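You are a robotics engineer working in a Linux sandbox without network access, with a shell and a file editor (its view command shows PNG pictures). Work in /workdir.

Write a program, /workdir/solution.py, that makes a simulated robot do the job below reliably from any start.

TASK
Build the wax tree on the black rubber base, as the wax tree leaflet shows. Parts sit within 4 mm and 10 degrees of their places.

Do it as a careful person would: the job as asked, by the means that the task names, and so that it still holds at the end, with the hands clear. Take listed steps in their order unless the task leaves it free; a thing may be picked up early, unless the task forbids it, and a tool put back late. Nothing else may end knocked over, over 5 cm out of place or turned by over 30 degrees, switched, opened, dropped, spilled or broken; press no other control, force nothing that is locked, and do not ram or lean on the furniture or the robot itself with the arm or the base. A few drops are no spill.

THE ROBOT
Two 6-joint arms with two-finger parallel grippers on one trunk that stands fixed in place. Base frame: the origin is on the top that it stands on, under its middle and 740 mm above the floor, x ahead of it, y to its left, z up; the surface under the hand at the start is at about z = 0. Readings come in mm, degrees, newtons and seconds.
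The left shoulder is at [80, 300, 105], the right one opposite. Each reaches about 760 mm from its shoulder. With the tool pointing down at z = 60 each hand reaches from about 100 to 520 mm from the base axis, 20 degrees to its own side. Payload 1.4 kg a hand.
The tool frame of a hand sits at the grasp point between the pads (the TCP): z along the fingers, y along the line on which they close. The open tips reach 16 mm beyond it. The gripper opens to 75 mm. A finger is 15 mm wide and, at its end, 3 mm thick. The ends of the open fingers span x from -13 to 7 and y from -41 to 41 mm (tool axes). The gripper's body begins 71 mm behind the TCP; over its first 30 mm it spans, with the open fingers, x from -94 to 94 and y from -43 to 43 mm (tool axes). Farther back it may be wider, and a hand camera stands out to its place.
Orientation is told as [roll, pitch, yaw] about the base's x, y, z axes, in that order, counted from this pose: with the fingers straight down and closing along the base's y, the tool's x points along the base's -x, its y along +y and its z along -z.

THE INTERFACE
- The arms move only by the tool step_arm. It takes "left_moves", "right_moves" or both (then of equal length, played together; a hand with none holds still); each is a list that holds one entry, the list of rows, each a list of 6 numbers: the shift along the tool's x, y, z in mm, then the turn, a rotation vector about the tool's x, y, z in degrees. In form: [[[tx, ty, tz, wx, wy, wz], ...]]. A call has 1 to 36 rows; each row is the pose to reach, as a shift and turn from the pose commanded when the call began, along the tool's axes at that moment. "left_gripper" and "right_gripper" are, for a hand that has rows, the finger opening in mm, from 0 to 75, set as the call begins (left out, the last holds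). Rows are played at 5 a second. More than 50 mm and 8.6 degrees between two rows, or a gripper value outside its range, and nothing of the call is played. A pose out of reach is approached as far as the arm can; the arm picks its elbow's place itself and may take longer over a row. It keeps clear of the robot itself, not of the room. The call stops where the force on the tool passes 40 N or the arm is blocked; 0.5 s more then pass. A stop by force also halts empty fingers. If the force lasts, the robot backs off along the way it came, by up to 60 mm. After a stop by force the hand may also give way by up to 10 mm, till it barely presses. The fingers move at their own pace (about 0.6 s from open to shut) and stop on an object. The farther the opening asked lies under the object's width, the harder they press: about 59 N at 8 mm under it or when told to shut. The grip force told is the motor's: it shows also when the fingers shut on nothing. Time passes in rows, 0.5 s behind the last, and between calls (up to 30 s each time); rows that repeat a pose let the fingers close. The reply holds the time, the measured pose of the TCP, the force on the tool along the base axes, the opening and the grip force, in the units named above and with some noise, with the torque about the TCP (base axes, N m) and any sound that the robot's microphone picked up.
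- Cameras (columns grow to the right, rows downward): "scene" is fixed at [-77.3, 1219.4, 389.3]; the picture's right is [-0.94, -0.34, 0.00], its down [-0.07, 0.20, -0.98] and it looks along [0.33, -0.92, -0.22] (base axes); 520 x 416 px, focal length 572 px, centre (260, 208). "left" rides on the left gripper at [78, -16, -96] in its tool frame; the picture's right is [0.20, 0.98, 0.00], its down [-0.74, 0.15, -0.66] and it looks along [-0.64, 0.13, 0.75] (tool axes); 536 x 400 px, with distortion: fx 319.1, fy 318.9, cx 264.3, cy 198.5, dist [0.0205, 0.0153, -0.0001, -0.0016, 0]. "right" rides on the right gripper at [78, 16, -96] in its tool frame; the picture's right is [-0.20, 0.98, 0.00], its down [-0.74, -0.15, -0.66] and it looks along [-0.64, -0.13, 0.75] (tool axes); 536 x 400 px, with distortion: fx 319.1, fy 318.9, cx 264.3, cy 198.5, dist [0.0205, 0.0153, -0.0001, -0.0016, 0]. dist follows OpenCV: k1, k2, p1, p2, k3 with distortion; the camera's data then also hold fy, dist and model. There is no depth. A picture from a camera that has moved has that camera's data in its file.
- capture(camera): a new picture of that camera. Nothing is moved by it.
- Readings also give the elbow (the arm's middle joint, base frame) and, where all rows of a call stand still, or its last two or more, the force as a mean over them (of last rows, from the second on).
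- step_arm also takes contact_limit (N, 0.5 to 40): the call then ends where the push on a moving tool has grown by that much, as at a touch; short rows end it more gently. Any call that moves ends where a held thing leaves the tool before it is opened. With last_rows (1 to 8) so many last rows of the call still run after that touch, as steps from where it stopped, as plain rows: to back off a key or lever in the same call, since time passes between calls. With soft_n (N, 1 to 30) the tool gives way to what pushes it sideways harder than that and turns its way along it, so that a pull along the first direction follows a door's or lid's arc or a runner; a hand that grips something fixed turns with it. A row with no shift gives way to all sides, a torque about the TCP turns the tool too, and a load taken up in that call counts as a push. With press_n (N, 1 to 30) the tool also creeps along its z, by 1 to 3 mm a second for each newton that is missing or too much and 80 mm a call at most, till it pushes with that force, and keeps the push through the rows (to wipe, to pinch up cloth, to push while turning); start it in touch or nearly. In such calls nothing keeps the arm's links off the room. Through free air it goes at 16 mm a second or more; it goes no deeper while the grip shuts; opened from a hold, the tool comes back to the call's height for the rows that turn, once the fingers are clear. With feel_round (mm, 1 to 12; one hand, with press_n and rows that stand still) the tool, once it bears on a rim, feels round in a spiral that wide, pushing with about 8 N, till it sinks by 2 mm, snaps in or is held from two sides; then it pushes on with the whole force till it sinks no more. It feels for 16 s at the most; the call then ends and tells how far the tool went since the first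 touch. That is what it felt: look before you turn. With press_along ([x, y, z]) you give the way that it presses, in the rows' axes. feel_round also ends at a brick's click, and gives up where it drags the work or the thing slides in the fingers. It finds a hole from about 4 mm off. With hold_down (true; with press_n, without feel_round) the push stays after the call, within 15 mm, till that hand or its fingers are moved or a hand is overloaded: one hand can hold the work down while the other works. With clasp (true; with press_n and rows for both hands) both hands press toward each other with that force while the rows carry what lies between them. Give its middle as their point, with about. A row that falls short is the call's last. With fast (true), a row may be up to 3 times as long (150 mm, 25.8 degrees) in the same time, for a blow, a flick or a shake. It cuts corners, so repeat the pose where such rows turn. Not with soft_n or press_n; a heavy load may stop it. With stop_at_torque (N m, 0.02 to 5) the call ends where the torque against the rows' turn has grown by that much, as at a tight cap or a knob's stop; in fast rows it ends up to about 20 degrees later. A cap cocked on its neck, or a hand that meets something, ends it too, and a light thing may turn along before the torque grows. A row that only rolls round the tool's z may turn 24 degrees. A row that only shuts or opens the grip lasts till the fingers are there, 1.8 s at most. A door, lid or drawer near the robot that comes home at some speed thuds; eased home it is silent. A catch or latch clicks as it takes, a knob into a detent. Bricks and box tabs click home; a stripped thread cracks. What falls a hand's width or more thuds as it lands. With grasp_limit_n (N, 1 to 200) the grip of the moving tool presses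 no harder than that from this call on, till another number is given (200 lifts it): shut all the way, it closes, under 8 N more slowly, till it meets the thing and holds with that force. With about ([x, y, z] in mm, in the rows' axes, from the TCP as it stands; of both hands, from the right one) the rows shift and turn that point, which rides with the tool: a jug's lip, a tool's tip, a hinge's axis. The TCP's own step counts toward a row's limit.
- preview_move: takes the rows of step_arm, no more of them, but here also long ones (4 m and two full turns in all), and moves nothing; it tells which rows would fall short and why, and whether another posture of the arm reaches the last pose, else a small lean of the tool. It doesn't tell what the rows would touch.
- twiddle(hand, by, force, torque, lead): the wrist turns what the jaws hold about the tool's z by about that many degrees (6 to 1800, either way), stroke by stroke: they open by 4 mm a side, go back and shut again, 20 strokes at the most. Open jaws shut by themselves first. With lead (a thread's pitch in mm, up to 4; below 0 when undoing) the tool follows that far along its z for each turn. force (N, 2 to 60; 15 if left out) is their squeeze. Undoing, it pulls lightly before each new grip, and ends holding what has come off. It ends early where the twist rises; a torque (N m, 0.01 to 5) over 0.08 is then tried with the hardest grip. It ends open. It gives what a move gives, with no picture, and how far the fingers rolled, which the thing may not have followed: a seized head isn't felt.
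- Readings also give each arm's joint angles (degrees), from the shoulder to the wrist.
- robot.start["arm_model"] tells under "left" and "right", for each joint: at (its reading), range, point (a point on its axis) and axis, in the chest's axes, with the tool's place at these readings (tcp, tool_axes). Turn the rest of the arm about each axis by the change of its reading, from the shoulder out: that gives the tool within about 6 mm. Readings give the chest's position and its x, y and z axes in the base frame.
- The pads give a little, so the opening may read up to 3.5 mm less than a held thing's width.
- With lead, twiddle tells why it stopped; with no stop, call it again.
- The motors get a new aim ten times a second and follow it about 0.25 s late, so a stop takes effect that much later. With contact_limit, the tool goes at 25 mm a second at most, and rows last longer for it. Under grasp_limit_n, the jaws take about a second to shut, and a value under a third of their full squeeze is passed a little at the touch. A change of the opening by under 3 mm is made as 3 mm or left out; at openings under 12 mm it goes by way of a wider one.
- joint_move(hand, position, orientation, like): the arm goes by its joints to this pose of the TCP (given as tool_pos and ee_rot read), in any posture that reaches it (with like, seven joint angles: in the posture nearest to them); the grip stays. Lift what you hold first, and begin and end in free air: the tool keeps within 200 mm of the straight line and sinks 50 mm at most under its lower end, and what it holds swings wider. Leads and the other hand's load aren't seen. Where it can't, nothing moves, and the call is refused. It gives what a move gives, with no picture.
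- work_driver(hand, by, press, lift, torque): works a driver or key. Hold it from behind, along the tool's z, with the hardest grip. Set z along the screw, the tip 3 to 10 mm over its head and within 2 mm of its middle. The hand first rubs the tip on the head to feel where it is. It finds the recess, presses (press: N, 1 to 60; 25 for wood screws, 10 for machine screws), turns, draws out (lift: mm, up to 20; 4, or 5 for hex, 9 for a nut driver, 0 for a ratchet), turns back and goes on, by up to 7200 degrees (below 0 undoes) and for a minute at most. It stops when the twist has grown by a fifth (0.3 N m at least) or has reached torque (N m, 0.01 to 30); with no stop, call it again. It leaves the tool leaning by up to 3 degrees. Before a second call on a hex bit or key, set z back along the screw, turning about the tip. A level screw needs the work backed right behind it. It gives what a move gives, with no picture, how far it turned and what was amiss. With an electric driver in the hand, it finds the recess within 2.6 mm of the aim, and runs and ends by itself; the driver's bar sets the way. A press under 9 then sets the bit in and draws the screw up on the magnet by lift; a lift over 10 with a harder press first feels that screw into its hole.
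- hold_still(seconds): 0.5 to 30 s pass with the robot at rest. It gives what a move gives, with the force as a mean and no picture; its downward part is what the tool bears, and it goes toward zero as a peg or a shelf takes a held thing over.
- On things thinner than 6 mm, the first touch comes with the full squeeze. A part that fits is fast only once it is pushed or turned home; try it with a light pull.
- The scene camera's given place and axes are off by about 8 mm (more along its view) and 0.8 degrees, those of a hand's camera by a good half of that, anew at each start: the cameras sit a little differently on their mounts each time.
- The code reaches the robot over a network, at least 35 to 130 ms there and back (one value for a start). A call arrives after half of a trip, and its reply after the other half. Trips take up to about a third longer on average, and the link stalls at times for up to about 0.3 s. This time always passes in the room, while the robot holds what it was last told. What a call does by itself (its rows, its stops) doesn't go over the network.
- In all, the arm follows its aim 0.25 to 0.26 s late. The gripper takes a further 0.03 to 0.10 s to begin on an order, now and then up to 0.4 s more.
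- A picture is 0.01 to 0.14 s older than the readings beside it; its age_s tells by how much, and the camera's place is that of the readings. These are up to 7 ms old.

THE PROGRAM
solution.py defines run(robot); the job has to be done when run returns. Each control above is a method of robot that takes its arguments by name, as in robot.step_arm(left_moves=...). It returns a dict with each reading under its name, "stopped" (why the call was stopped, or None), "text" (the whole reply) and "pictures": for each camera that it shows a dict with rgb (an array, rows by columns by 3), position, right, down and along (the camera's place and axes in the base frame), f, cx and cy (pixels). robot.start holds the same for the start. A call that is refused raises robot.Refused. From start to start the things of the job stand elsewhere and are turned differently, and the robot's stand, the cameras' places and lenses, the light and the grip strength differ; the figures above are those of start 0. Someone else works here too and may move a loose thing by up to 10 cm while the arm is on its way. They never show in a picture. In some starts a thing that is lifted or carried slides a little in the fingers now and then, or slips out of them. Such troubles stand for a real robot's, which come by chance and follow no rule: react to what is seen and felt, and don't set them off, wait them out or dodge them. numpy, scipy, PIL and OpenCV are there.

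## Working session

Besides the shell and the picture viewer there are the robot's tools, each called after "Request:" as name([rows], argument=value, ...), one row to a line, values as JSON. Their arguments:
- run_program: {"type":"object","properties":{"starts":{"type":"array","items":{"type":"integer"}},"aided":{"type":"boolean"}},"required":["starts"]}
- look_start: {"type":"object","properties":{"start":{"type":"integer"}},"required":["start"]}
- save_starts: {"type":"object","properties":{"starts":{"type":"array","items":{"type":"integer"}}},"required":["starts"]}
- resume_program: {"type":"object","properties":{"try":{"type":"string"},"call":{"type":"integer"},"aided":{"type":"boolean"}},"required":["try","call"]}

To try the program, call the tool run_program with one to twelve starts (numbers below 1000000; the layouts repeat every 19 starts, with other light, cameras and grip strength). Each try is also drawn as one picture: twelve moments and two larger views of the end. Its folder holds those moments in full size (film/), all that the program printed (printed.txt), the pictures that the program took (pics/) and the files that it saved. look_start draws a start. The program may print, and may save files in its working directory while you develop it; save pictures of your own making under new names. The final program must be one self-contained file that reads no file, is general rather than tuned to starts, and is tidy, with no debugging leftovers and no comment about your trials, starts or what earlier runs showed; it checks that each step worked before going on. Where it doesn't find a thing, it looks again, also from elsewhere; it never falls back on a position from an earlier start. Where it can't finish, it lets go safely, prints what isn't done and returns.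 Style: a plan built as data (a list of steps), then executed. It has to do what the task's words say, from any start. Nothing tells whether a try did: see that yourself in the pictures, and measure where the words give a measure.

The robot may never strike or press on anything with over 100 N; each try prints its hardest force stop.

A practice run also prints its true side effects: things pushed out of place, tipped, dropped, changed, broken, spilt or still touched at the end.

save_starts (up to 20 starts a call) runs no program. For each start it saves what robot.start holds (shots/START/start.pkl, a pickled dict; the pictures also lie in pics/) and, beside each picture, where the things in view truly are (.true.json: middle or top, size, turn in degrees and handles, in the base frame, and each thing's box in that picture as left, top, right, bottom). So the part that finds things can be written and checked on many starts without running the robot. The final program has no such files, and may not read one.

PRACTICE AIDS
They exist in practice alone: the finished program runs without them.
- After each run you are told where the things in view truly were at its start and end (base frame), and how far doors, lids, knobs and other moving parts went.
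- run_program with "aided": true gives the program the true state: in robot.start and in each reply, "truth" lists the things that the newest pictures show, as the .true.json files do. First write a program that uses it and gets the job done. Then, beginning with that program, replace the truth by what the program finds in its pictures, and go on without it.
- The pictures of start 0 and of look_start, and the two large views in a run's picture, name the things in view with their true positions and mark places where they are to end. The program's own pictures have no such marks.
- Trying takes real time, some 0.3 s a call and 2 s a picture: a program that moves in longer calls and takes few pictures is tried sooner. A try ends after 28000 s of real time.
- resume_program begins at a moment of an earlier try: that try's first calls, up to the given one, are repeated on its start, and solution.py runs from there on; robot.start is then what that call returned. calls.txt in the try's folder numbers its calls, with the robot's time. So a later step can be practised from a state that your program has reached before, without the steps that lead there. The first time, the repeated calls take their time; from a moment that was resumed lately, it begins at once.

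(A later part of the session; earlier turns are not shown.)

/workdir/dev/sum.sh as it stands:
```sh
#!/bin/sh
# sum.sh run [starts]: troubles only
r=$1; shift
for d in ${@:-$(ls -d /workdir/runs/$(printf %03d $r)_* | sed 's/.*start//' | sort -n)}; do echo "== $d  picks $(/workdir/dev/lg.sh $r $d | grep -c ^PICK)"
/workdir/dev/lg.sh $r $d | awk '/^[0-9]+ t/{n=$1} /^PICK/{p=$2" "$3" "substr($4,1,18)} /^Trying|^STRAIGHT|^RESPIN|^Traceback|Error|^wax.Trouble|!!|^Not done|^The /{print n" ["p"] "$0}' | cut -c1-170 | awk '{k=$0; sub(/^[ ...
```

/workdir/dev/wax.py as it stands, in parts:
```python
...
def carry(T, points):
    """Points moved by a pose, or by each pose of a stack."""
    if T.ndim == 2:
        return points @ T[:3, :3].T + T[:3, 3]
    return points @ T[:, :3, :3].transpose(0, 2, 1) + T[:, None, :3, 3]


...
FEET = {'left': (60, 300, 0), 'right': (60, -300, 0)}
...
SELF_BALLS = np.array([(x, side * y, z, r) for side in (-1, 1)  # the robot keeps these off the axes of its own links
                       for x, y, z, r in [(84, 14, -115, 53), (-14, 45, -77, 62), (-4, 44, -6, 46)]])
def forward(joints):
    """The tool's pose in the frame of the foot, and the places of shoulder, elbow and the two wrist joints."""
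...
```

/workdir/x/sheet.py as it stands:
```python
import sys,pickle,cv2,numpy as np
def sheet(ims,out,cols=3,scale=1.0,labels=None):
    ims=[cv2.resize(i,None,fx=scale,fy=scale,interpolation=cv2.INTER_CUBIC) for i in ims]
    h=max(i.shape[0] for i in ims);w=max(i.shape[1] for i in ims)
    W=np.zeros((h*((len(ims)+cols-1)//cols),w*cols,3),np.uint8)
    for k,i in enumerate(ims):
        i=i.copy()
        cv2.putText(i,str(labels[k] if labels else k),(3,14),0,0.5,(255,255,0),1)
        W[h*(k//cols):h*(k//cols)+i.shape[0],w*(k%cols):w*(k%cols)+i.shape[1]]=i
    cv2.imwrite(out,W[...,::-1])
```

```bash
cd /workdir; cat src/j_plan.py; cat dev/util.py
```

```text
# ---------------------------------------------------------------- the job

Step = namedtuple('Step', 'title part count level seats play')
Step.__doc__ = """Sets some parts of one kind. The seats are poses on the part of the trunk at that level, where the base is
at 0. A part that is twisted by more than the play gets straightened."""

CUPS = [spoke @ shift([0, CUP_CIRCLE, 3.4]) for spoke in SPOKES]
PLAN = [
    Step('set the sprue button into the base', 'button', 1, 0, [shift(8.1 * Z)], 60),
    Step('set the first wheel on the button', 'wheel', 1, 1, [shift(30 * Z) @ turn(yaw * Z) for yaw in range(0, 72, 6)], 8),
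    Step('set the rings into the first wheel', 'ring', 5, 2, CUPS, 7),
    Step('set the second wheel on the first', 'wheel', 1, 2, [shift(46 * Z)], 4),
    Step('set the crescents into the second wheel', 'crescent', 5, 3, CUPS, 7),
    Step('set the third wheel on the second', 'wheel', 1, 3, [shift(46 * Z)], 4),
    Step('set the drops into the third wheel', 'drop', 5, 4, CUPS, 7),
    Step('set the star on top', 'star', 1, 4, [shift(46 * Z) @ spoke for spoke in SPOKES], 7),
]


class Builder(Fitter):
    """Works through a plan, and sets right what goes wrong on the way."""

    SPARE_TRIES, TOUCH_UPS, DEAD_ENDS = 25, 2, 3

    def __init__(self, robot, plan):
        super().__init__(robot)
        self.plan, self.touch_ups, self.dead_ends, self.reopened = plan, Counter(), Counter(), set()

    def trunk(self):
        """The base and the parts that are stacked on its axis, from below."""
        bases = sorted(self.loose('base'), key=lambda base: (len(self.borne(base)), len(base.sights)))[-1:]
        parts = [thing for base in bases for thing in self.borne(base) if not thing.kind.foot]
        return bases + sorted(parts, key=lambda thing: len(thing.stack()))

    def seats(self, step):
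        """A step's seats. All along the trunk they are in line with the first wheel."""
        trunk = self.trunk()
        return [Seat(parent, pose, step.play, trunk[2] if step.count == 1 and step.level > 2 else None)
                for parent in trunk[step.level:][:1] for pose in step.seats]

    def cover(self, step):
        """The parts of the trunk that lie over a step's parts."""
        return self.trunk()[step.level + 1 + (step.count == 1):]

    def sitting(self, step):
        """The parts that a step has set so far, with their seats."""
        seats = self.seats(step)
        return {thing: min(seats, key=lambda seat: seat.distance(thing))
                for thing in self.things if seats and thing.parent is seats[0].parent and thing.name == step.part}

    def free(self, step):
        taken = self.sitting(step).values()
        return [seat for seat in self.seats(step) if len(taken) < step.count and not any(seat.pose is each.pose for each in taken)]

    def holds(self, step):
        return sum(seat.holds(thing) for thing, seat in self.sitting(step).items()) == step.count

    def askew(self, step):
        """The parts of a step that are worth setting right, with their seats. One that is not home gets twice the tries,
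        and one that is out of bounds is worth taking a single part off the tree again."""
        cover = self.cover(step)
        if cover and (self.borne(cover[0]) or step.title in self.reopened or self.holds(step)):
            return {}
        return {thing: seat for thing, seat in self.sitting(step).items()
                if self.touch_ups[thing] < self.TOUCH_UPS * (abs(seat.offset(thing).twist) > step.play if seat.has_home(thing) else 2)}

    def supply(self, step):
        """The parts off the tree that may serve in a step. A wheel that bears patterns belongs to their tier."""
        patterns = [each.part for each in self.plan if each.level == step.level + 1]
        things = [thing for thing in self.things if thing.name == step.part and thing.proven and not thing.stack()[1:]]
        return ([thing for thing in things if any(each.name in patterns for each in self.borne(thing))]
                or [thing for thing in things if not self.borne(thing)])

    def missing(self, steps):
        """What has yet to be found for some steps."""
        wanted = Counter(['base'] + [step.part for step in steps for _ in range(step.count)])
        return wanted - Counter(thing.name for thing in self.things if thing.proven and (thing.parent or not thing.misses))

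    def outlook(self, step, seat):
        """How awkward the patterns of the later steps will be if this step's part goes into a seat."""
        cost = 0
        for later in self.plan:
            if later.count > 1 and self.loose(later.part):
                parts = sorted(self.loose(later.part), key=lambda thing: thing.pose[0, 3])
                thing, tier = parts[len(parts) // 2], seat.pose @ shift(46 * (later.level - step.level - 1) * Z)
                transfers = self.transfers(thing, thing.pose, [Seat(seat.parent, tier @ pose) for pose in later.seats])
                cost += sum(min(transfer.cost, 60) ** 2 / 30 for transfer in transfers)
        return cost

    def rescue(self, step, thing):
        """The next transfer for a part that is hard to bring. It may go by way of the table, or another may make room for it."""
        sitting, free = self.sitting(step), self.free(step)
        moves = {tenant: cheapest(self.transfers(tenant, tenant.place(), free)) for tenant in sitting}
        seats = free + [seat._replace(tenant=tenant) for tenant, seat in sitting.items() if moves[tenant].cost < self.AWKWARD]
        best = cheapest(self.transfers(thing, thing.place(), seats) + [self.relay(thing, seats)])
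        return moves.get(best.seat and best.seat.tenant, best)

    def choose(self, step):
        """The next transfer: the easiest where there is a choice, and the hardest first where all have to be made."""
        things = self.supply(step)
        best = cheapest(self.rescue(step, thing) for thing in things if thing.kind.foot and fallen(thing.pose))
        if best.cost < np.inf:
            return best
        table = [self.transfers(thing, thing.place(), self.free(step)) for thing in things]
        by_seat, by_thing = ([best for best in map(cheapest, rows) if best.cost < self.AWKWARD] for rows in (zip(*table), table))
        if not by_seat:
            return cheapest(self.rescue(step, thing) for thing in things)
        if step.count > 1:
            return max(by_seat + by_thing, key=lambda transfer: transfer.cost)
        return min(by_seat, key=lambda transfer: transfer.cost + (len(by_seat) > 1 and self.outlook(step, transfer.seat)))

    def places_for(self, thing, steps):
        return [seat for step in steps if thing in self.supply(step) and not self.cover(step) for seat in self.free(step)]

    def removal(self):
        """The transfer that takes the top of the trunk down to the table."""
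        top = self.trunk()[-1]
        return cheapest(self.transfers(top, top.place(), self.rests(top, np.eye(4))))

    def bring(self, step):
        """Brings one of a step's parts; what covers its seats has to come off first."""
        transfer = NO_TRANSFER
        if self.supply(step) and self.cover(step):
            transfer = self.removal()
        elif self.supply(step) and self.free(step):
            transfer = self.choose(step)
        if transfer.cost == np.inf:
            self.dead_ends[step.title] += 1
            raise Trouble(f'no way is seen to {step.title}')
        self.move(*transfer[1:])

    def touch_up(self, step):
        """Makes a move to set one of a step's parts right, if that is called for and can be done. Tells whether it did."""
        for thing, seat in self.askew(step).items():
            if self.cover(step):
                self.reopened.add(step.title)
                transfer = self.removal()
                if transfer.cost < self.AWKWARD:
                    self.move(*transfer[1:])
                return True
            home, grips = seat.has_home(thing), list(self.grips(thing.kind, thing.place()))
            transfer, = self.transfers(thing, thing.place(), [seat], grips[:1] if home and thing.kind.foot else grips)
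            if transfer.cost < (self.AWKWARD if home else np.inf):
                self.touch_ups[thing] += 1
                (self.straighten if home else self.move)(*transfer[1:])
                return True
        return False

    def advance(self, steps):
        """Makes the next move that some steps need. Tells whether they need none."""
        due = [step for step in steps if len(self.sitting(step)) < step.count][:1]
        for arm in self.arms:
            if arm.held:
                self.deliver(arm, self.places_for(arm.held, due))
                return False
        for step in steps:
            if step in due:
                self.bring(step)
                return False
            if self.touch_up(step):
                return False
        return True

    def recover(self):
        """Gets the hands clear after a mishap, feels whether they still hold anything, and looks for what is gone."""
        for arm in self.arms:
            if arm.held:
                arm.grip(0)
                arm.held.loosen(self.jolt(arm.held))
                if arm.opening < 2:
                    self.lose(arm, self.places_for(arm.held, self.plan))
            balls = self.obstacles(self.load(arm))
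            if self.clearance(arm, arm.joints[None], arm.opening, balls)[0] < 15 or arm.tool.place()[2, 3] < 70:
                arm.lift(45)
            self.look(arm, explore=True)
        self.survey(lambda: not self.missing(self.plan), self.MOST_VIEWS // 5)

    def persist(self, action, tries):
        """Repeats an action till it succeeds, and recovers from its troubles. Tells whether it did."""
        for _ in range(tries):
            try:
                if action():
                    return True
            except (Trouble, self.robot.Refused) as trouble:
                print(f'Trying again: {trouble}.')
                with suppress(Trouble, self.robot.Refused):
                    self.recover()
        return False

    def take_stock(self):
        self.survey(lambda: self.loose('leaflet') and not self.missing(self.plan))
        return not self.missing(self.plan)

    def do(self, steps):
        """Does the last of some steps, and sees to it that the earlier ones still hold."""
        def attempt():
            hopeful = [step for step in steps if self.dead_ends[step.title] < self.DEAD_ENDS]
            self.survey(lambda: not self.missing(hopeful), self.MOST_VIEWS // (3 if any(map(self.supply, hopeful)) else 1))
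            if not self.missing(self.plan):
                self.losses.clear()
            return self.advance(hopeful)

        return self.persist(attempt, steps[-1].count + self.SPARE_TRIES)

    def withdraw(self):
        """Puts down what a hand still holds, and folds the arms."""
        for arm in self.arms:
            if arm.held:
                self.deliver(arm, [])
            self.travel(arm, TUCKED)
        return True

    def build(self):
        """Gives the steps that are not done."""
        for arm in self.arms:
            arm.settle()
            self.look(arm, explore=True)
        self.persist(self.take_stock, 3)
        for count in range(1, len(self.plan) + 1):
            if not self.do(self.plan[:count]):
                break
        self.persist(self.withdraw, 4)
        return [step for step in self.plan if not self.holds(step)]


def run(robot):
    undone = Builder(robot, PLAN).build()
    for step in undone:
        print(f'Not done: {step.title}.')
    if not undone:
        print('The wax tree stands as the leaflet shows it.')
import sys,pickle,time,re
sys.path.insert(0,'/workdir/x');sys.path.insert(0,'/workdir/dev')
import wax
from wax import *
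from sheet import sheet
np.set_printoptions(precision=2,suppress=True,linewidth=200)
def overlay(W,arm,pic,sc=2,gamma=.8):
    im=cv2.resize((255*(pic.rgb.clip(0,255)/255)**gamma).astype(np.uint8),None,fx=sc,fy=sc,interpolation=cv2.INTER_CUBIC)
    hands,things=W.solids(arm)
    for t,s in list(things.items())+[(None,h) for h in hands]:
        P,N=pic.contour(s,W.hiding(arm,t) if t else [])
        c=(255,128,0) if t is None else (255,0,255) if t.misses else (0,255,255) if t.proven else (255,255,255)
        for u in((pic.pixels(carry(s.pose,P))+.5)*sc).astype(int): im[u[1],u[0]]=c;im[u[1],u[0]-1]=c
    return im[::-1,::-1].copy()
def desc(t):
    T=t.place();return f"{t.name}({T[0,3]:.1f},{T[1,3]:.1f},{T[2,3]:.1f} y{heading(T[:3,0]):.0f} l{lean(T):.1f} e{len(t.sights)} m{len(t.misses)})"
class Rec:
    """robot proxy that counts calls and logs replies"""
    def __init__(s,robot):
        s._r=robot;s.start=robot.start;s.Refused=robot.Refused;s.n=0;s.last=robot.start;s.log=[];s.t0=time.time();s.truth=None;s.where={}
    def __getattr__(s,name):
        if name.startswith('_'): raise AttributeError(name)
        def f(**k):
            s.n+=1;r=getattr(s._r,name)(**k)
            if name!='capture': s.last=r
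            else: s.truth=r.get('truth')
            ex={a:b for a,b in r.items() if not a.startswith(('left','right','chest','truth','pictures','text','time_s')) and b}
            if ex: print('   !!',s.n,name,ex)
            tx=[l for l in r['text'].splitlines() if not l.startswith(('left_','right_','chest','time_s','truth'))]
            key=re.sub(r'[-0-9.]','',str(tx)[:150])
            if tx and name=='step_arm' and (key not in s.where or 'short' in key): print('   !!',s.n,str(tx)[:400]);s.where[key]=1
            for t in r.get('truth') or []:
                if 'base' in t['name'] or 'board' in t['name']:
                    p=np.array(t['centre']);q=s.where.get(t['name'],p)
                    if norm(p-q)>1.9: print('   !! moved',s.n,t['name'],q,p)
                    s.where[t['name']]=p
            return r
        return f
    def __getstate__(s): return {'n':s.n}
def snap(W,arm,tag):
    cv2.imwrite(f'o_{W.robot.n:04d}_{arm.side[0]}_{tag}.jpg',overlay(W,arm,W.lastpic)[...,::-1],[1,92])
_cap=World.capture
def cap(s,arm):
    World.lastpic=_cap(s,arm);return World.lastpic
World.capture=cap
def save(W,extra=None):
    pickle.dump((W,extra),open(f'ck_{W.robot.n}.pkl','wb'));print('CHECKPOINT',W.robot.n)
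class _Any(tuple):
    def __new__(c,*a): return tuple.__new__(c,a)
class _U(pickle.Unpickler):
    def find_class(s,m,n): return _Any if n=='Step' else super().find_class(m,n)
def unpickle(path):
    W,extra=_U(open(path,'rb')).load();W.plan=wax.PLAN;W.__dict__.setdefault('touch_ups',Counter());W.__dict__.setdefault('dead_ends',Counter());W.__dict__.setdefault('reopened',set());[(a.__dict__.setdefault('trail',[]),a.__dict__.setdefault('strays',np.zeros(6))) for a in W.arms];return W,extra
def load(path,R):
    W,extra=unpickle(path);R.n=W.robot.n;W.robot=R
    for a in W.arms: a.robot=R
    return W,extra
def tree(W):
    o=[]
    for st in PLAN:
        sit=sorted(W.sitting(st).items(),key=lambda p:heading(p[1].pose[:3,3]))
        if sit: o.append(st.part[:2]+' '+' '.join((lambda f:f"{f.twist:+.0f}/{f.tilt:.0f}"+(f"(b{f.beside:.1f} h{f.height:.1f})" if max(f.beside,abs(f.height))>1.5 else ''))(seat.offset(t))+'?'*len(t.misses) for t,seat in sit))
    print('TREE',' | '.join(o))
def instrument(R,every=True):
    ol=World.look;oln=World.learn;ot=World.track;notes=[]
    def learn(s,rates,fit,floor):
        o=oln(s,rates,fit,floor);notes.append(f'{fit.share:.2f}/{fit.count}/{o[1]:.0f}');return o
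    def track(s,p,arm,t,*a):
        M,H=t.seen_from(arm.camera);sg=np.sqrt(np.linalg.eigvalsh((H@s.belief.spread@H.T)[:2,:2])[-1])
        n=len(notes);r=ot(s,p,arm,t,*a)
        if len(notes)>n and t.kind.foot and sg>5: notes[-1]+=f'~{sg:.0f}'
        if len(notes)>n: notes[-1]=t.name[:2]+('*' if t.parent and not isinstance(t.parent,Thing) else '')+notes[-1]
        elif r is False: notes.append(t.name[:2]+'MISS')
        return r
    def look(s,arm,explore=False,steady=()):
        notes.clear();before=list(s.things);seen=ol(s,arm,explore,steady)
        o=f"{R.n} t{R.last['time_s']} look {arm.side[0]} "+' '.join(notes)
        new=[desc(t) for t in s.things if t not in before];lost=[desc(t) for t in before if t not in s.things]
        if new:o+=f' NEW {new}'
        if lost:o+=f' LOST {lost}'
        print(o)
        f=getattr(World,'focus',None)
        if f and f[0] in s.things:
            t,seat=f;M,H=t.seen_from(seat.parent);print('      in seat',six_of(inv(seat.place())@t.place()),'sd',np.sqrt(np.diag(H@s.belief.spread@H.T))[:3],'on',six_of(seat.parent.place()) if seat.parent else '')
        if every: snap(s,arm,'')
        back=inv(arm.camera.place())
        pickle.dump(dict(n=R.n,truth=R.truth,side=arm.side,cam=arm.camera.place(),tools=[(back@a.tool.place(),a.opening) for a in s.arms],things=[(t.name,back@t.place(),seen.get(t),len(t.misses)) for t in s.things]),open('looks.pkl','ab'))
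        return seen
    World.look=look;World.learn=learn;World.track=track
    on=Arm.nudge;og=Arm.glide;ogr=Arm.grip;op=Arm.play;om=Arm.mend;osk=Arm.sink;opr=Arm.press;oput=Fitter.put
    def nudge(a,c):
        q=a.joints;tag[0]='nudge';on(a,c);print('      nudge',c,'got',a.joints-q)
    def glide(a,g,*b,**k):
        tag[0]='glide'
        try: og(a,g,*b,**k)
        finally: print('      glide',a.side,g.round(),'err',a.joints-g,a.tool.place()[:3,3].round(),'F',a.force)
    def mend(a,g,r):
        print('      error',r@(g-a.joints));return om(a,g,r)
    def grip(a,*b,**k):
        tag[0]='grip';ogr(a,*b,**k);print('      grip',b,a.opening,R.last[a.side+'_gripper_force'])
    def sink(a,p,d):
        q=a.joints;tag[0]='sink';osk(a,p,d);print(f'      SINK {d:.1f}',a.joints-q,'F',a.force)
    def press(a,g,p,f):
        q=a.joints;tag[0]='press';opr(a,g,p,f);print('      PRESS',f,g-q,'got',a.joints-q,'F',R.log[-2]['F'])
    def play(a,rows,*b,**k):
        e=dict(n=R.n,side=a.side,tag=tag[0],q0=a.joints,aim0=a.aim,rows=np.vstack(rows),held=a.held and a.held.name)
        op(a,rows,*b,**k);e.update(q1=a.joints,F=a.force);R.log.append(e);pickle.dump(e,open('moves.pkl','ab'))
    def put(s,arm,seat,*b):
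        World.focus=(arm.held,seat)
        try: return oput(s,arm,seat,*b)
        finally: World.focus=None
    opick=Fitter.approach;oadv=Builder.advance
    def pick(s,arm,t,g,w,*a):
        print('PICK',R.n,arm.side,desc(t),'width',w,'tilt %.0f'%((180-lean(g))*-np.sign(g[2,0])));opick(s,arm,t,g,w,*a)
    def advance(s,step):
        save(s);tree(s)
        return oadv(s,step)
    ost=Fitter.straighten
    def straighten(s,arm,t,g,w,seat):
        print('STRAIGHTEN',R.n,t.name,np.array(seat.offset(t)))
        World.focus=(t,seat)
        try: ost(s,arm,t,g,w,seat)
        finally: World.focus=None;print('STRAIGHTENED',R.n,t.name,np.array(seat.offset(t)))
    Fitter.straighten=straighten
    ors=World.respin
    def respin(s,p,t,*a):
        q=t.pose;r=ors(s,p,t,*a)
        if r: print('RESPIN',R.n,t.name,six_of(inv(q)@t.pose)[3:])
        return r
    World.respin=respin
    opk=Fitter.pick
    def pk(s,arm,t,g,w): opk(s,arm,t,g,w);print('in hand',six_of(t.pose@g))
    Fitter.pick=pk
    och=Builder.choose
    def choose(s,*a):
        t=time.time();r=och(s,*a);print('choose cost %.0f'%r.cost,'relay' if r.seat and not r.seat.parent else '','%.1f s'%(time.time()-t));return r
    Builder.choose=choose
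    Fitter.approach=pick;Builder.advance=advance
    tag=[''];Arm.nudge=nudge;Arm.glide=glide;Arm.grip=grip;Arm.play=play;Arm.mend=mend;Arm.sink=sink;Arm.press=press;Fitter.put=put
def records(path):
    f=open(path,'rb')
    while True:
        try: yield pickle.load(f)
        except EOFError: return
```

```bash
cd /workdir; cat dev/devsol.py dev/lg.sh dev/part.sh dev/hp.sh; sh dev/sum.sh 41 62 64 65 66 | grep -v -E 'joints allow|stops so far' | cut -c1-260; ls runs/041_start62 | grep -v -E '^o_|^ck_'; ls runs/041_start62/pics | wc -l
```

```text
import sys; sys.path.insert(0,'/workdir/dev')
from util import *
import traceback
def go(W,first,last=8):
    for count in range(first,last+1):
        if not W.do(W.plan[:count]): break
    W.persist(W.withdraw,4)
    print('Not done',[s.title for s in W.plan if not W.holds(s)])
def run(robot):
    R=Rec(robot);instrument(R)
    try:
        if robot.start['time_s']>0: exec(open('/workdir/dev/resume.py').read(),dict(globals(),R=R))
        else: exec(open('/workdir/dev/fresh.py').read(),dict(globals(),R=R))
    except Exception: traceback.print_exc(file=sys.stdout)
    print('\n'*60+' '*3000)
#!/bin/sh
# lg.sh run : compact log
cat /workdir/runs/$(printf %03d $1)_start${2:-*}/printed.txt | grep -v '^ *$'
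#!/bin/sh
# part.sh run start from to [width]
/workdir/dev/lg.sh $1 $2 | awk -v a=$3 -v b=$4 '/^[0-9]+ t/{n=$1} /^CHECKPOINT/{n=$2} n>=a&&n<=b' | cut -c1-${5:-170}
#!/bin/sh
# hp.sh run start from to: log with the held part's fits only
sh /workdir/dev/part.sh $1 $2 $3 $4 600 | grep -v -E '^(TREE|CHECK)' | awk '/^[0-9]+ t/{o=$1" "$4; for(i=5;i<=NF;i++) if($i~/\*|MISS|^[0-9]\.[0-9]+\/|LOST|NEW/) o=o" "$i; printf "%s\n",o;next} {print}' | sed 's/  */ /g; s/np.float64//; s/ sd \[[^]]*\]//' | awk '/^[0-9]+ [lr]/{if(p)print p; p=$0;next} /^ in seat/{print p" "substr($0,9);p="";next} {if(p)print p;p="";print}' | cut -c1-${5:-140}
== 62  picks 35
90 [87 left wheel(273.8,280.8,] Trying again: the wheel is not where it should be.
108 [94 left wheel(478.9,297.0,]    !! 109 step_arm {'stopped': 'stopped in row 8 (left hand): the held thing left the tool; the commanded pose is now the measured one', 
108 [94 left wheel(478.9,297.0,] Trying again: the left arm was stopped: stopped in row 8 (left hand): the held thing left the tool; the commanded pose is now the measure
248 [223 right ring(288.9,-240.2,]    !! 250 step_arm {'stopped': 'stopped in row 4 (right hand): the held thing left the tool; the commanded pose is now the measured one
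248 [223 right ring(288.9,-240.2,] Trying again: the right arm was stopped: stopped in row 4 (right hand): the held thing left the tool; the commanded pose is now the mea
287 [279 right ring(131.9,-102.2,]    !! 288 ["right hand out of reach, approached as far as the arm can: row 2 (row 2: the arm would meet the robot's body; short by 13.0
287 [279 right ring(131.9,-102.2,] Trying again: the right arm fell short.
294 [292 right ring(132.2,-101.7,]    !! 295 ["right hand out of reach, approached as far as the arm can: row 4 (row 4: the arm would meet the robot's body; short by 7.0 
296 [292 right ring(132.2,-101.7,]    !! 297 ["right hand out of reach, approached as far as the arm can: row 1 (row 1: the arm would meet the robot's body; short by 5.0 
296 [292 right ring(132.2,-101.7,] Trying again: the right arm fell short.
596 [565 left wheel(196.2,305.5,] RESPIN 598 ring [-7.67  2.24 -0.86]
647 [565 left wheel(196.2,305.5,] Trying again: the left hand does not come to rest at its goal.
   x3
1174 [1140 right crescent(336.0,-19]    !! 1175 ['right hand out of reach, approached as far as the arm can: row 1 (row 1: the arm would meet the other arm; short by 8.0 
1177 [1140 right crescent(336.0,-19]    !! 1178 ['right hand out of reach, approached as far as the arm can: row 1 (row 1: the arm would meet the other arm; short by 6.0 
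1180 [1140 right crescent(336.0,-19]    !! 1181 ['right hand out of reach, approached as far as the arm can: row 1 (row 1: the arm would meet the other arm; short by 4.0 
1188 [1140 right crescent(336.0,-19]    !! 1189 ['right hand out of reach, approached as far as the arm can: row 1 (row 1: the arm would meet the other arm; short by 5.0 
1191 [1140 right crescent(336.0,-19]    !! 1192 ['right hand out of reach, approached as far as the arm can: row 1 (row 1: the arm would meet the other arm; short by 6.0 
1194 [1140 right crescent(336.0,-19]    !! 1195 ['right hand out of reach, approached as far as the arm can: row 1 (row 1: the arm would meet the other arm; short by 5.0 
1202 [1140 right crescent(336.0,-19]    !! 1203 ['right hand out of reach, approached as far as the arm can: row 1 (row 1: the arm would meet the other arm; short by 7.0 
1205 [1140 right crescent(336.0,-19]    !! 1206 ['right hand out of reach, approached as far as the arm can: row 1 (row 1: the arm would meet the other arm; short by 7.0 
1208 [1140 right crescent(336.0,-19]    !! 1209 ['right hand out of reach, approached as far as the arm can: row 1 (row 1: the arm would meet the other arm; short by 5.0 
1216 [1140 right crescent(336.0,-19]    !! 1217 ['right hand out of reach, approached as far as the arm can: row 1 (row 1: the arm would meet the other arm; short by 5.0 
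1219 [1140 right crescent(336.0,-19]    !! 1220 ['right hand out of reach, approached as far as the arm can: row 1 (row 1: the arm would meet the other arm; short by 15.0
1222 [1140 right crescent(336.0,-19]    !! 1223 ['right hand out of reach, approached as far as the arm can: row 1 (row 1: the arm would meet the other arm; short by 16.0
1225 [1140 right crescent(336.0,-19]    !! 1226 ['right hand out of reach, approached as far as the arm can: row 1 (row 1: the arm would meet the other arm; short by 18.0
1228 [1140 right crescent(336.0,-19]    !! 1229 ['right hand out of reach, approached as far as the arm can: row 1 (row 1: the arm would meet the other arm; short by 22.0
1231 [1140 right crescent(336.0,-19]    !! 1232 ['right hand out of reach, approached as far as the arm can: row 1 (row 1: the arm would meet the other arm; short by 21.0
1234 [1140 right crescent(336.0,-19]    !! 1235 ['right hand out of reach, approached as far as the arm can: row 1 (row 1: the arm would meet the other arm; short by 20.0
1237 [1140 right crescent(336.0,-19]    !! 1238 ['right hand out of reach, approached as far as the arm can: row 1 (row 1: the arm would meet the other arm; short by 21.0
1240 [1140 right crescent(336.0,-19]    !! 1241 ['right hand out of reach, approached as far as the arm can: row 1 (row 1: the arm would meet the other arm; short by 21.0
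1243 [1140 right crescent(336.0,-19]    !! 1244 ['right hand out of reach, approached as far as the arm can: row 1 (row 1: the arm would meet the other arm; short by 22.0
1246 [1140 right crescent(336.0,-19]    !! 1247 ['right hand out of reach, approached as far as the arm can: row 1 (row 1: the arm would meet the other arm; short by 22.0
1249 [1140 right crescent(336.0,-19]    !! 1250 ['right hand out of reach, approached as far as the arm can: row 1 (row 1: the arm would meet the other arm; short by 23.0
1252 [1140 right crescent(336.0,-19]    !! 1253 ['right hand out of reach, approached as far as the arm can: row 1 (row 1: the arm would meet the other arm; short by 21.0
1255 [1140 right crescent(336.0,-19]    !! 1256 ['right hand out of reach, approached as far as the arm can: row 1 (row 1: the arm would meet the other arm; short by 20.0
1258 [1140 right crescent(336.0,-19]    !! 1259 ['right hand out of reach, approached as far as the arm can: row 1 (row 1: the arm would meet the other arm; short by 21.0
1261 [1140 right crescent(336.0,-19]    !! 1262 ['right hand out of reach, approached as far as the arm can: row 1 (row 1: the arm would meet the other arm; short by 21.0
1264 [1140 right crescent(336.0,-19]    !! 1265 ['right hand out of reach, approached as far as the arm can: row 1 (row 1: the arm would meet the other arm; short by 23.0
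1267 [1140 right crescent(336.0,-19]    !! 1268 ['right hand out of reach, approached as far as the arm can: row 1 (row 1: the arm would meet the other arm; short by 12.0
1270 [1140 right crescent(336.0,-19]    !! 1271 ['right hand out of reach, approached as far as the arm can: row 1 (row 1: the arm would meet the other arm; short by 6.0 
1273 [1140 right crescent(336.0,-19]    !! 1274 ['right hand out of reach, approached as far as the arm can: row 1 (row 1: the arm would meet the other arm; short by 5.0 
1279 [1140 right crescent(336.0,-19] Trying again: the crescent does not find its seat.
1292 [1140 right crescent(336.0,-19]    !! 1293 ['right hand out of reach, approached as far as the arm can: row 2 (row 2: the arm would meet the other arm; short by 8.0 
1295 [1140 right crescent(336.0,-19]    !! 1296 ['right hand out of reach, approached as far as the arm can: row 1 (row 1: the arm would meet the other arm; short by 7.0 
1298 [1140 right crescent(336.0,-19]    !! 1299 ['right hand out of reach, approached as far as the arm can: row 1 (row 1: the arm would meet the other arm; short by 5.0 
1301 [1140 right crescent(336.0,-19]    !! 1302 ['right hand out of reach, approached as far as the arm can: row 1 (row 1: the arm would meet the other arm; short by 6.0 
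1304 [1140 right crescent(336.0,-19]    !! 1305 ['right hand out of reach, approached as far as the arm can: row 1 (row 1: the arm would meet the other arm; short by 6.0 
1307 [1140 right crescent(336.0,-19]    !! 1308 ['right hand out of reach, approached as far as the arm can: row 1 (row 1: the arm would meet the other arm; short by 6.0 
1310 [1140 right crescent(336.0,-19] Trying again: the right hand does not come to rest at its goal.
   x2
1357 [1353 right crescent(129.9,-10] Trying again: the crescent is not in sight.
1380 [1363 right crescent(127.5,-11] Trying again: the fingers did not close on the crescent.
   x2
1415 [1415 right crescent(101.3,-10] Trying again: the right arm has no free way.
1439 [1417 right crescent(101.1,-10] Trying again: the crescent sits badly in the hand.
1494 [1451 right crescent(137.8,-13] Trying again: the right hand does not come to rest at its goal.
   x9
1824 [1723 right crescent(137.6,-14]    !! 1825 step_arm {'stopped': 'stopped in row 5 (right hand): the held thing left the tool; the commanded pose is now the measured 
1824 [1723 right crescent(137.6,-14] Trying again: the right arm was stopped: stopped in row 5 (right hand): the held thing left the tool; the commanded pose is now the m
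1832 [1723 right crescent(137.6,-14] STRAIGHTEN 1832 wheel [ 0.54 -0.24  0.18 -4.72]
1861 [1832 right wheel(324.8,-23.8,] STRAIGHTENED 1861 wheel [ 0.21 -0.3   0.4   0.03]
1963 [1861 right crescent(150.3,-13] Not done: set the third wheel on the second.
1963 [1861 right crescent(150.3,-13] Not done: set the drops into the third wheel.
1963 [1861 right crescent(150.3,-13] Not done: set the star on top.
TREE bu +0/1 | wh +3/0 | ri -3/7 +3/7 +2/7 -3/8 -6/7 | wh +0/0 | cr +4/0 +1/0 -0/5 +3/0
== 64  picks 41
863 [836 left drop(358.9,201.1,5]    !! 865 step_arm {'stopped': 'stopped in row 7 (left hand): the held thing left the tool; the commanded pose is now the measured one',
863 [836 left drop(358.9,201.1,5] Trying again: the left arm was stopped: stopped in row 7 (left hand): the held thing left the tool; the commanded pose is now the measur
875 [873 left drop(343.4,177.8,8] Trying again: the drop is not where it should be.
1185 [1161 left drop(326.4,367.4,5]    !! 1186 step_arm {'stopped': 'stopped in row 8 (left hand): the held thing left the tool; the commanded pose is now the measured on
1185 [1161 left drop(326.4,367.4,5] Trying again: the left arm was stopped: stopped in row 8 (left hand): the held thing left the tool; the commanded pose is now the meas
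1218 [1193 left drop(261.2,57.9,13]    !! moved 1219 narrow pattern board [308. 214.   7.] [311. 214.   7.]
1258 [1244 left drop(324.7,363.1,2]    !! 1259 step_arm {'stopped': 'stopped in row 4 (left hand): the held thing left the tool; the commanded pose is now the measured on
1258 [1244 left drop(324.7,363.1,2] Trying again: the left arm was stopped: stopped in row 4 (left hand): the held thing left the tool; the commanded pose is now the meas
1281 [1265 left drop(318.2,362.4,3] Trying again: the fingers did not close on the drop.
1372 [1316 left drop(257.4,323.0,3] STRAIGHTEN 1372 drop [0.15 0.09 2.46 9.28]
1384 [1372 right drop(274.3,92.1,13] STRAIGHTENED 1384 drop [ 0.33 -0.38  7.27  4.82]
1462 [1436 left star(291.0,66.4,17] STRAIGHTEN 1462 drop [ 0.48 -0.25  7.27  9.74]
1494 [1462 left drop(260.6,59.0,13] STRAIGHTENED 1494 drop [ 0.45 -0.48  6.22  0.37]
1556 [1494 left star(306.4,318.4,-] The wax tree stands as the leaflet shows it.
TREE bu -0/0 | wh -3/0 | ri +5/8 -2/0 +1/0 -1/0 +2/0 | wh -0/0 | cr +0/0 +2/0 +1/0 -0/0 -5/0 | wh +0/0 | dr -1/0 -0/0 +1/6 +4/0 -0/8 | st -3/0
== 65  picks 21
355 [318 left ring(170.8,55.5,5.] STRAIGHTEN 355 ring [  0.67  -0.51   1.25 -10.53]
376 [355 left ring(348.9,235.4,4] STRAIGHTENED 376 ring [ 0.2  -0.68  0.53  0.43]
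1000 [947 left star(165.3,401.0,0] The wax tree stands as the leaflet shows it.
TREE bu -0/0 | wh -1/0 | ri -1/1 +5/8 +1/0 +3/0 -3/1 | wh +1/1 | cr +1/6 +3/0 -2/0 -3/1 +4/0 | wh +0/0 | dr +1/4 +1/5 +3/2 +9/4(b3.2 h-1.6) -0/0 | st -0/0
== 66  picks 28
477 [467 left wheel(160.3,102.2,]    !! 478 step_arm {'stopped': 'stopped in row 6 (left hand): the held thing left the tool; the commanded pose is now the measured one',
477 [467 left wheel(160.3,102.2,] Trying again: the left arm was stopped: stopped in row 6 (left hand): the held thing left the tool; the commanded pose is now the measur
1107 [1103 left drop(352.2,291.0,1] Trying again: the drop is not where it should be.
1122 [1112 left star(218.2,490.2,0]    !! 1123 step_arm {'stopped': 'stopped in row 7 (left hand): the held thing left the tool; the commanded pose is now the measured on
1122 [1112 left star(218.2,490.2,0] Trying again: the left arm was stopped: stopped in row 7 (left hand): the held thing left the tool; the commanded pose is now the meas
1181 [1129 left star(222.3,493.7,0] Not done: set the rings into the first wheel.
TREE bu +0/0 | wh -1/1 | ri +5/9 +4/8 -0/7 +13/8 -5/7 | wh +2/1 | cr +2/0 -3/7 +1/0 +1/2 +4/8 | wh +1/1 | dr -1/7 +1/7 +1/6 +4/9 +1/7 | st +2/0
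calls.txt
film
film.png
looks.pkl
moves.pkl
pics
printed.txt
solution.py
2188
```

```bash
cd /workdir; sh dev/hp.sh 41 62 1140 1200 260 | head -120
```

```text
1140 r
choose cost 11 0.0 s
PICK 1140 right crescent(336.0,-190.6,5.0 y90 l0.2 e16 m0) width 6 tilt 30
 glide right [ 12. 2. 109. 60. 28. -74.] err [ 0.07 -0.2 0.13 0.09 0.12 0.31] [ 335. -195. 99.] F [ 0.1 -0.3 0.6]
1142 r crMISS
 glide right [ 13. 3. 115. 52. 28. -74.] err [-0.1 0.51 -0.32 -0.04 0. 0.19] [ 338. -195. 65.] F [1.1 1.1 0. ]
1144 r
 glide right [ 13. 5. 120. 46. 28. -74.] err [-0.05 0.37 -0.29 0.51 0.04 0.26] [ 335. -196. 36.] F [0.5 0.8 0.8]
1146 r
 error [ 1.79 0.17 -1.55 0.06 -0.59 0.09]
 nudge [ 0. 0.48 0. 0. 0. -1.97] got [-0.07 0.88 0.05 -0.04 0.07 -2.28]
1148 r
 error [-0.1 0.16 1.42 -0.01 -0.01 -0.57]
 nudge [ 0. -0.45 0. 0. 0. 0.28] got [-0.18 -0.88 0.02 0.01 0.01 0.18]
1150 r
 error [ 0.11 0.47 -1.46 0.02 -0.04 -0.52]
 nudge [0. 0.48 0. 0. 0.12 0. ] got [-0.04 0.6 -0.01 0. 0.09 -0.02]
1152 r
 grip (0,) 5.8 28.0
1154 r
 glide right [ 12. 3. 110. 59. 28. -76.] err [ 0.24 0.12 -0.05 -0.4 0.02 0.07] [ 338. -195. 88.] F [ 0. -0.7 -0.2]
1156 r cr*1.00/42/1
in hand [-0.62 -0.25 -0.22 -0.51 -0.63 1.16]
 glide right [ 53. 16. 75. 82. -30. 87.] err [-0.06 -0.21 0.36 -0.07 0.02 -0.21] [301. -47. 167.] F [ 0.4 0. -0.4]
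1159 r 0.95/39/89 cr*0.95/39/2  [-0.82 -0.34 49.29 0.85 -0.47 1.27] on [324.97 -25.02 83.52 0.01 0.16 74.23]
 glide left [-18. -0. 104. 48. -49. 54.] err [-0.38 0.37 -0.19 -0.39 0.14 0.09] [351. 97. 167.] F [ 0.1 -0.8 -0.9]
1161 r cr*1.00/39/0  [-0.74 -0.33 49.23 0.89 -0.4 1.16] on [324.98 -25.01 83.52 -0. 0.16 74.23]
1162 l crMISS crMISS cr*0.74/21/3  [-2.08 -0.23 50. 0.93 -0.35 1.15] on [324.98 -25. 83.53 -0.03 0.18 74.22]
 glide right [ 53. 15. 85. 74. -30. 87.] err [ 0.09 0.21 -0.41 0.4 -0.26 0.27] [304. -48. 132.] F [0.6 0.7 0.6]
1164 r cr*0.93/43/4  [-0.17 0.64 16.16 1.26 -0.01 -0.29] on [324.97 -25. 83.52 -0.02 0.16 74.21]
1165 l crMISS crMISS cr*0.84/19/1  [-0.31 0.66 16.22 1.27 0.01 -0.29] on [324.98 -25. 83.52 -0.02 0.16 74.21]
 error [-0.47 -2.33 -2.82 0.06 -0.13 0.21]
 nudge [ 0. 0.73 0. 0. 0. -0.57] got [-0.01 1. 0.01 0. 0.03 -1.3 ]
1167 r cr*0.97/40/1  [-0.29 -0.65 10.19 -0.38 0.16 0.77] on [324.97 -25. 83.51 -0.01 0.15 74.21]
1168 l crMISS crMISS cr*0.75/17/1  [-0.44 -0.64 10.28 -0.38 0.18 0.78] on [324.97 -25. 83.51 -0.01 0.16 74.21]
 error [ 2.89 1.37 1.14 0.41 -0.46 -0.53]
 nudge [ 0. -0.28 -0. 0. -0.12 0.78] got [ 0.02 -0.33 0.01 -0.06 -0.02 1.2 ]
1170 r cr*0.93/44/2  [-0.11 0.57 12.07 0.63 0.17 -0.5 ] on [324.96 -25. 83.52 -0. 0.15 74.21]
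1171 l crMISS crMISS  [-0.12 0.57 12.07 0.64 0.17 -0.5 ] on [324.96 -25. 83.52 -0.01 0.15 74.21]
 error [-0.84 -1.79 -0.05 -0.05 -0.17 0.35]
 nudge [ 0. 0. 0. 0. 0. -0.52] got [ 0.09 0.02 -0.03 0.06 -0.03 -0.4 ]
1173 r cr*0.97/40/1  [-0.16 0.12 12.11 0.38 0.16 -0.08] on [324.96 -24.99 83.51 0. 0.14 74.2 ]
1174 l crMISS crMISS cr*0.75/20/2  [-0.22 0.12 12.16 0.37 0.12 -0.07] on [324.96 -24.99 83.51 -0. 0.14 74.21]
 !! 1175 ['right hand out of reach, approached as far as the arm can: row 1 (row 1: the arm would meet the other arm; short by 8.0 mm and 1.0 degrees)', "right joints allow a turn about the tool's z of: [30.0, 0.0]"]
 nudge [0. 1.28 0. 0. 0. 0. ] got [-0. 0.01 0.05 -0.06 0. -0.01]
 SINK 7.4 [-0. 0.01 0.05 -0.06 0. -0.01] F [0.8 0. 0.6]
1176 r cr*0.95/41/1  [-0.16 0.13 12.15 0.32 0.18 -0.06] on [324.91 -25.07 83.53 0.09 0.1 74.18]
1177 l crMISS crMISS cr*0.70/20/2  [-0.27 0.13 12.25 0.35 0.01 -0.09] on [324.98 -25.07 83.42 0.05 0.12 74.21]
 !! 1178 ['right hand out of reach, approached as far as the arm can: row 1 (row 1: the arm would meet the other arm; short by 6.0 mm and 1.0 degrees)', "right joints allow a turn about the tool's z of: [30.0, 0.0]"]
 nudge [0. 1.29 0. 0. 0. 0. ] got [0. 0. 0. 0. 0. 0.]
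 SINK 7.5 [0. 0. 0. 0. 0. 0.] F [-0.5 -0.1 1.2]
1179 r cr*0.93/43/1  [-0.23 0.13 12.14 0.32 0.18 -0.11] on [324.9 -25.07 83.48 0.06 0.1 74.19]
1180 l crMISS crMISS cr*0.70/20/1  [-0.1 0.1 12.07 0.35 0.06 -0.12] on [324.95 -25.06 83.47 0.02 0.12 74.19]
 !! 1181 ['right hand out of reach, approached as far as the arm can: row 1 (row 1: the arm would meet the other arm; short by 4.0 mm and 1.0 degrees)', "right joints allow a turn about the tool's z of: [30.0, 0.0]"]
 nudge [0. 1.26 0. 0. 0. 0. ] got [0. 0. 0. 0. 0. 0.]
 SINK 7.3 [0. 0. 0. 0. 0. 0.] F [-0.8 -0.1 1. ]
1182 r cr*0.98/42/0  [-0.03 0.1 12.09 0.29 -0.01 -0.17] on [324.93 -25.03 83.5 0.07 0.08 74.18]
1183 l crMISS crMISS cr*0.65/20/2  [-0.08 0.11 12.16 0.32 -0.09 -0.15] on [324.97 -25.03 83.46 0.01 0.09 74.18]
 nudge [ 0. -0.01 -0. 0. -0. 0. ] got [ 0.01 -0.11 -0.06 0.06 -0.06 0.02]
1185 r cr*0.97/41/0  [-0.16 0.12 12.6 0.33 0.29 -0.1 ] on [324.91 -24.9 83.48 0.05 0.08 74.16]
1186 l crMISS crMISS cr*0.70/20/1  [-0.13 0.11 12.58 0.34 0.17 -0.12] on [324.94 -24.93 83.47 0.03 0.1 74.17]
1187 r cr*0.97/41/0  [-0.14 0.11 12.58 0.32 0.26 -0.12] on [324.94 -24.93 83.47 0.03 0.09 74.17]
1188 l crMISS crMISS cr*0.70/20/1  [-0.06 0.1 12.52 0.33 0.19 -0.14] on [324.95 -24.96 83.45 0.02 0.09 74.18]
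 !! 1189 ['right hand out of reach, approached as far as the arm can: row 1 (row 1: the arm would meet the other arm; short by 5.0 mm and 1.0 degrees)', "right joints allow a turn about the tool's z of: [30.0, 0.0]"]
 nudge [0. 1.34 0. 0. 0. 0. ] got [-0.09 0.04 0.07 -0.05 0.11 -0.02]
 SINK 7.7 [-0.09 0.04 0.07 -0.05 0.11 -0.02] F [-0.5 -1. 0.1]
1190 r cr*0.98/42/0  [-0.1 0.1 12.51 0.29 0.31 -0.14] on [324.99 -25.14 83.49 0.07 0.07 74.18]
1191 l crMISS crMISS cr*0.71/21/2  [-0.3 0.11 12.67 0.32 0.13 -0.16] on [324.98 -25.12 83.43 0.03 0.1 74.21]
 !! 1192 ['right hand out of reach, approached as far as the arm can: row 1 (row 1: the arm would meet the other arm; short by 6.0 mm and 1.0 degrees)', "right joints allow a turn about the tool's z of: [30.0, 0.0]"]
 nudge [0. 1.37 0. 0. 0. 0. ] got [ 0.05 0. 0. 0. -0.01 0.02]
 SINK 7.9 [ 0.05 0. 0. 0. -0.01 0.02] F [-0.7 -0.5 1. ]
1193 r cr*0.93/44/1  [-0.3 0.13 12.55 0.32 0.3 -0.14] on [324.92 -25.09 83.46 0.07 0.07 74.18]
1194 l crMISS crMISS cr*0.67/21/1  [-0.28 0.12 12.56 0.36 0.16 -0.15] on [324.97 -25.11 83.44 0.04 0.1 74.2 ]
 !! 1195 ['right hand out of reach, approached as far as the arm can: row 1 (row 1: the arm would meet the other arm; short by 5.0 mm and 1.0 degrees)', "right joints allow a turn about the tool's z of: [30.0, 0.0]"]
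 nudge [0. 1.35 0. 0. 0. 0. ] got [0. 0. 0. 0. 0. 0.]
 SINK 7.8 [0. 0. 0. 0. 0. 0.] F [-0.7 -0.7 1. ]
1196 r cr*0.95/42/1  [-0.31 0.12 12.59 0.32 0.44 -0.11] on [324.93 -25.08 83.46 0.09 0.09 74.19]
1197 l crMISS crMISS cr*0.76/21/1  [-0.21 0.1 12.52 0.34 0.24 -0.11] on [324.97 -25.09 83.42 0.05 0.1 74.19]
 nudge [ 0. -0.04 -0. 0. -0. 0. ] got [ 0.14 -0.02 -0.11 0.07 -0.09 0.09]
1199 r cr*0.97/41/0  [-0.17 0.11 12.6 0.34 0.36 -0.16] on [324.91 -24.74 83.43 -0.02 0.07 74.16]
1200 l crMISS crMISS  [-0.2 0.1 12.59 0.37 0.38 -0.18] on [324.95 -24.84 83.51 -0.03 0.09 74.17]
```

```bash
cd /workdir; grep -l "would meet" runs/*/printed.txt | while read f; do echo $f $(grep -o "would meet [a-z' ]*" $f | sort | uniq -c | tr '\n' ' '); done
```

```text
runs/013_start19/printed.txt 2 would meet the robot's body
runs/024_start25/printed.txt 3 would meet the other arm
runs/030_start53/printed.txt 15 would meet the robot's body
runs/041_start62/printed.txt 35 would meet the other arm 3 would meet the robot's body
```

```bash
cd /workdir/dev; cat > t7.py <<'E'
from util import *
def geo(side,q):
    T,k=forward(np.array(q,float));f=np.array(FEET[side])
    return carry(T,SELF_BALLS[:,:3])+f,k+f,T[:3,3]+f
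a,ka,ta=geo('right',[53,15.7,85,74,-30,87]);b,kb,tb=geo('left',[-18,0,104,48,-49,54])
print(a,ka,ta);print(b,kb,tb);print(cdist(a,b));print(cdist(a,kb));print(cdist(ka,b))
E
OMP_NUM_THREADS=1 python3 t7.py; grep -h "would meet" ../runs/013_start19/printed.txt ../runs/024_start25/printed.txt ../runs/030_start53/printed.txt | cut -c1-220 | head -12; ls ../x ../dev; grep -n "preview" ../x/*.py *.py | head
```

```text
[[196.92  21.97 189.56]
 [264.49 -63.1  203.94]
 [289.88 -73.95 137.76]
 [212.7   45.02 191.41]
 [315.22  11.   209.89]
 [339.49  -1.49 143.58]] [[  72.04 -284.03  105.05]
 [ 115.03 -226.97  359.2 ]
 [ 266.61  -25.81  372.67]
 [ 270.73  -20.35  298.98]] [314.59 -37.08 133.49]
[[333.78 236.09 168.78]
 [310.73 146.16 227.01]
 [315.4   94.29 177.72]
 [361.68 238.38 168.45]
 [400.42 153.51 225.94]
 [403.1  101.48 176.67]] [[ 79.02 293.82 105.05]
 [ 79.02 293.82 369.05]
 [318.91 215.87 367.99]
 [351.95 205.14 302.66]] [359.38  95.31 170.46]
[[254.97 172.57 139.31 272.81 245.03 221.35]
 [309.12 215.55 167.49 318.74 256.68 216.89]
 [314.67 238.43 174.79 321.94 267.83 212.38]
 [227.33 145.28 114.72 245.17 219.55 199.13]
 [229.57 136.32  89.29 235.75 166.81 130.43]
 [238.99 172.02 104.5  242.18 185.81 125.48]]
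[[308.13 346.44 290.38 265.29]
 [414.21 434.8  328.18 298.91]
 [425.19 482.92 371.28 330.05]
 [295.35 333.66 267.68 239.59]
 [383.11 401.38 258.81 218.27]
 [395.65 453.75 313.1  261.07]]
[[585.74 506.87 455.67 600.68 560.26 513.17]
 [546.39 441.6  419.88 560.16 493.94 473.48]
 [338.64 229.65 234.11 347.19 267.57 270.64]
 [294.44 185.77 172.75 303.74 228.88 217.54]]
[75.95 40.48 37.54 10.01] [  4.84 -48.3  149.08  70.77   5.39 -32.3 ] {'stopped': None, 'text': "left hand would fall short: row 2 (row 2: the arm would meet the robot's body; short by 28.0 mm and 4.0 degrees; no clear p
   !! 1157 ['left hand out of reach, approached as far as the arm can: row 4 (row 4: the arm would meet the other arm; short by 15.0 mm and 2.0 degrees)', "left joints allow a turn about the tool's z of: [30.0, 0.0]", 't
   !! 1237 ['left hand out of reach, approached as far as the arm can: row 9 (row 9: the arm would meet the other arm; short by 13.0 mm and 2.0 degrees)', "left joints allow a turn about the tool's z of: [0.0, -120.0]"]
   !! 1239 ['left hand out of reach, approached as far as the arm can: row 1 (row 1: the arm would meet the other arm; short by 9.0 mm and 1.0 degrees)', "left joints allow a turn about the tool's z of: [0.0, -120.0]"]
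   !! 546 ["right hand out of reach, approached as far as the arm can: row 2 (row 2: the arm would meet the robot's body; short by 4.0 mm and 0.0 degrees)", "right joints allow a turn about the tool's z of: [250.0, 0.0]"
   !! 548 ["right hand out of reach, approached as far as the arm can: row 1 (row 1: the arm would meet the robot's body; short by 4.0 mm and 1.0 degrees)", "right joints allow a turn about the tool's z of: [250.0, 0.0]"
   !! 550 ["right hand out of reach, approached as far as the arm can: row 1 (row 1: the arm would meet the robot's body; short by 4.0 mm and 2.0 degrees)", "right joints allow a turn about the tool's z of: [250.0, 0.0]"
   !! 552 ["right hand out of reach, approached as far as the arm can: row 2 (row 2: the arm would meet the robot's body; short by 6.0 mm and 2.0 degrees)", "right joints allow a turn about the tool's z of: [250.0, 0.0]"
   !! 554 ["right hand out of reach, approached as far as the arm can: row 1 (row 1: the arm would meet the robot's body; short by 7.0 mm and 3.0 degrees)", "right joints allow a turn about the tool's z of: [250.0, 0.0]"
   !! 677 ["right hand out of reach, approached as far as the arm can: row 2 (row 2: the arm would meet the robot's body; short by 7.0 mm and 0.0 degrees)", "right joints allow a turn about the tool's z of: [110.0, 0.0]"
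   !! 679 ["right hand out of reach, approached as far as the arm can: row 1 (row 1: the arm would meet the robot's body; short by 6.0 mm and 1.0 degrees)", "right joints allow a turn about the tool's z of: [110.0, -10.0
   !! 681 ["right hand out of reach, approached as far as the arm can: row 1 (row 1: the arm would meet the robot's body; short by 5.0 mm and 0.0 degrees)", "right joints allow a turn about the tool's z of: [110.0, -10.0
../dev:
__pycache__
build.sh
cmp.py
cov.py
crop.py
data.py
devsol.py
drops.py
e1.py
e22.py
e22b.py
e22c.py
e22d.py
e23.py
e31.py
e40.py
e41.py
e42.py
ed.py
ev.py
fresh.py
hp.sh
ih.py
ins.py
judge.py
lfind.py
lfit.py
lg.sh
lost.py
mv.py
nz.py
part.sh
rel.py
resume.py
sh.py
shr.py
sum.sh
sv.py
t.py
t1.py
t2.py
t3.py
t4.py
t5.py
t6.py
t7.py
t_stem.py
tip.py
tr.py
tt.py
util.py
vis.py
wax.py

../x:
__pycache__
arm.pkl
armfit.py
ba.py
eng.py
fing.py
fr.py
fr2.py
init.py
k.py
lib.py
link.pkl
link.py
sheet.py
top.py
```

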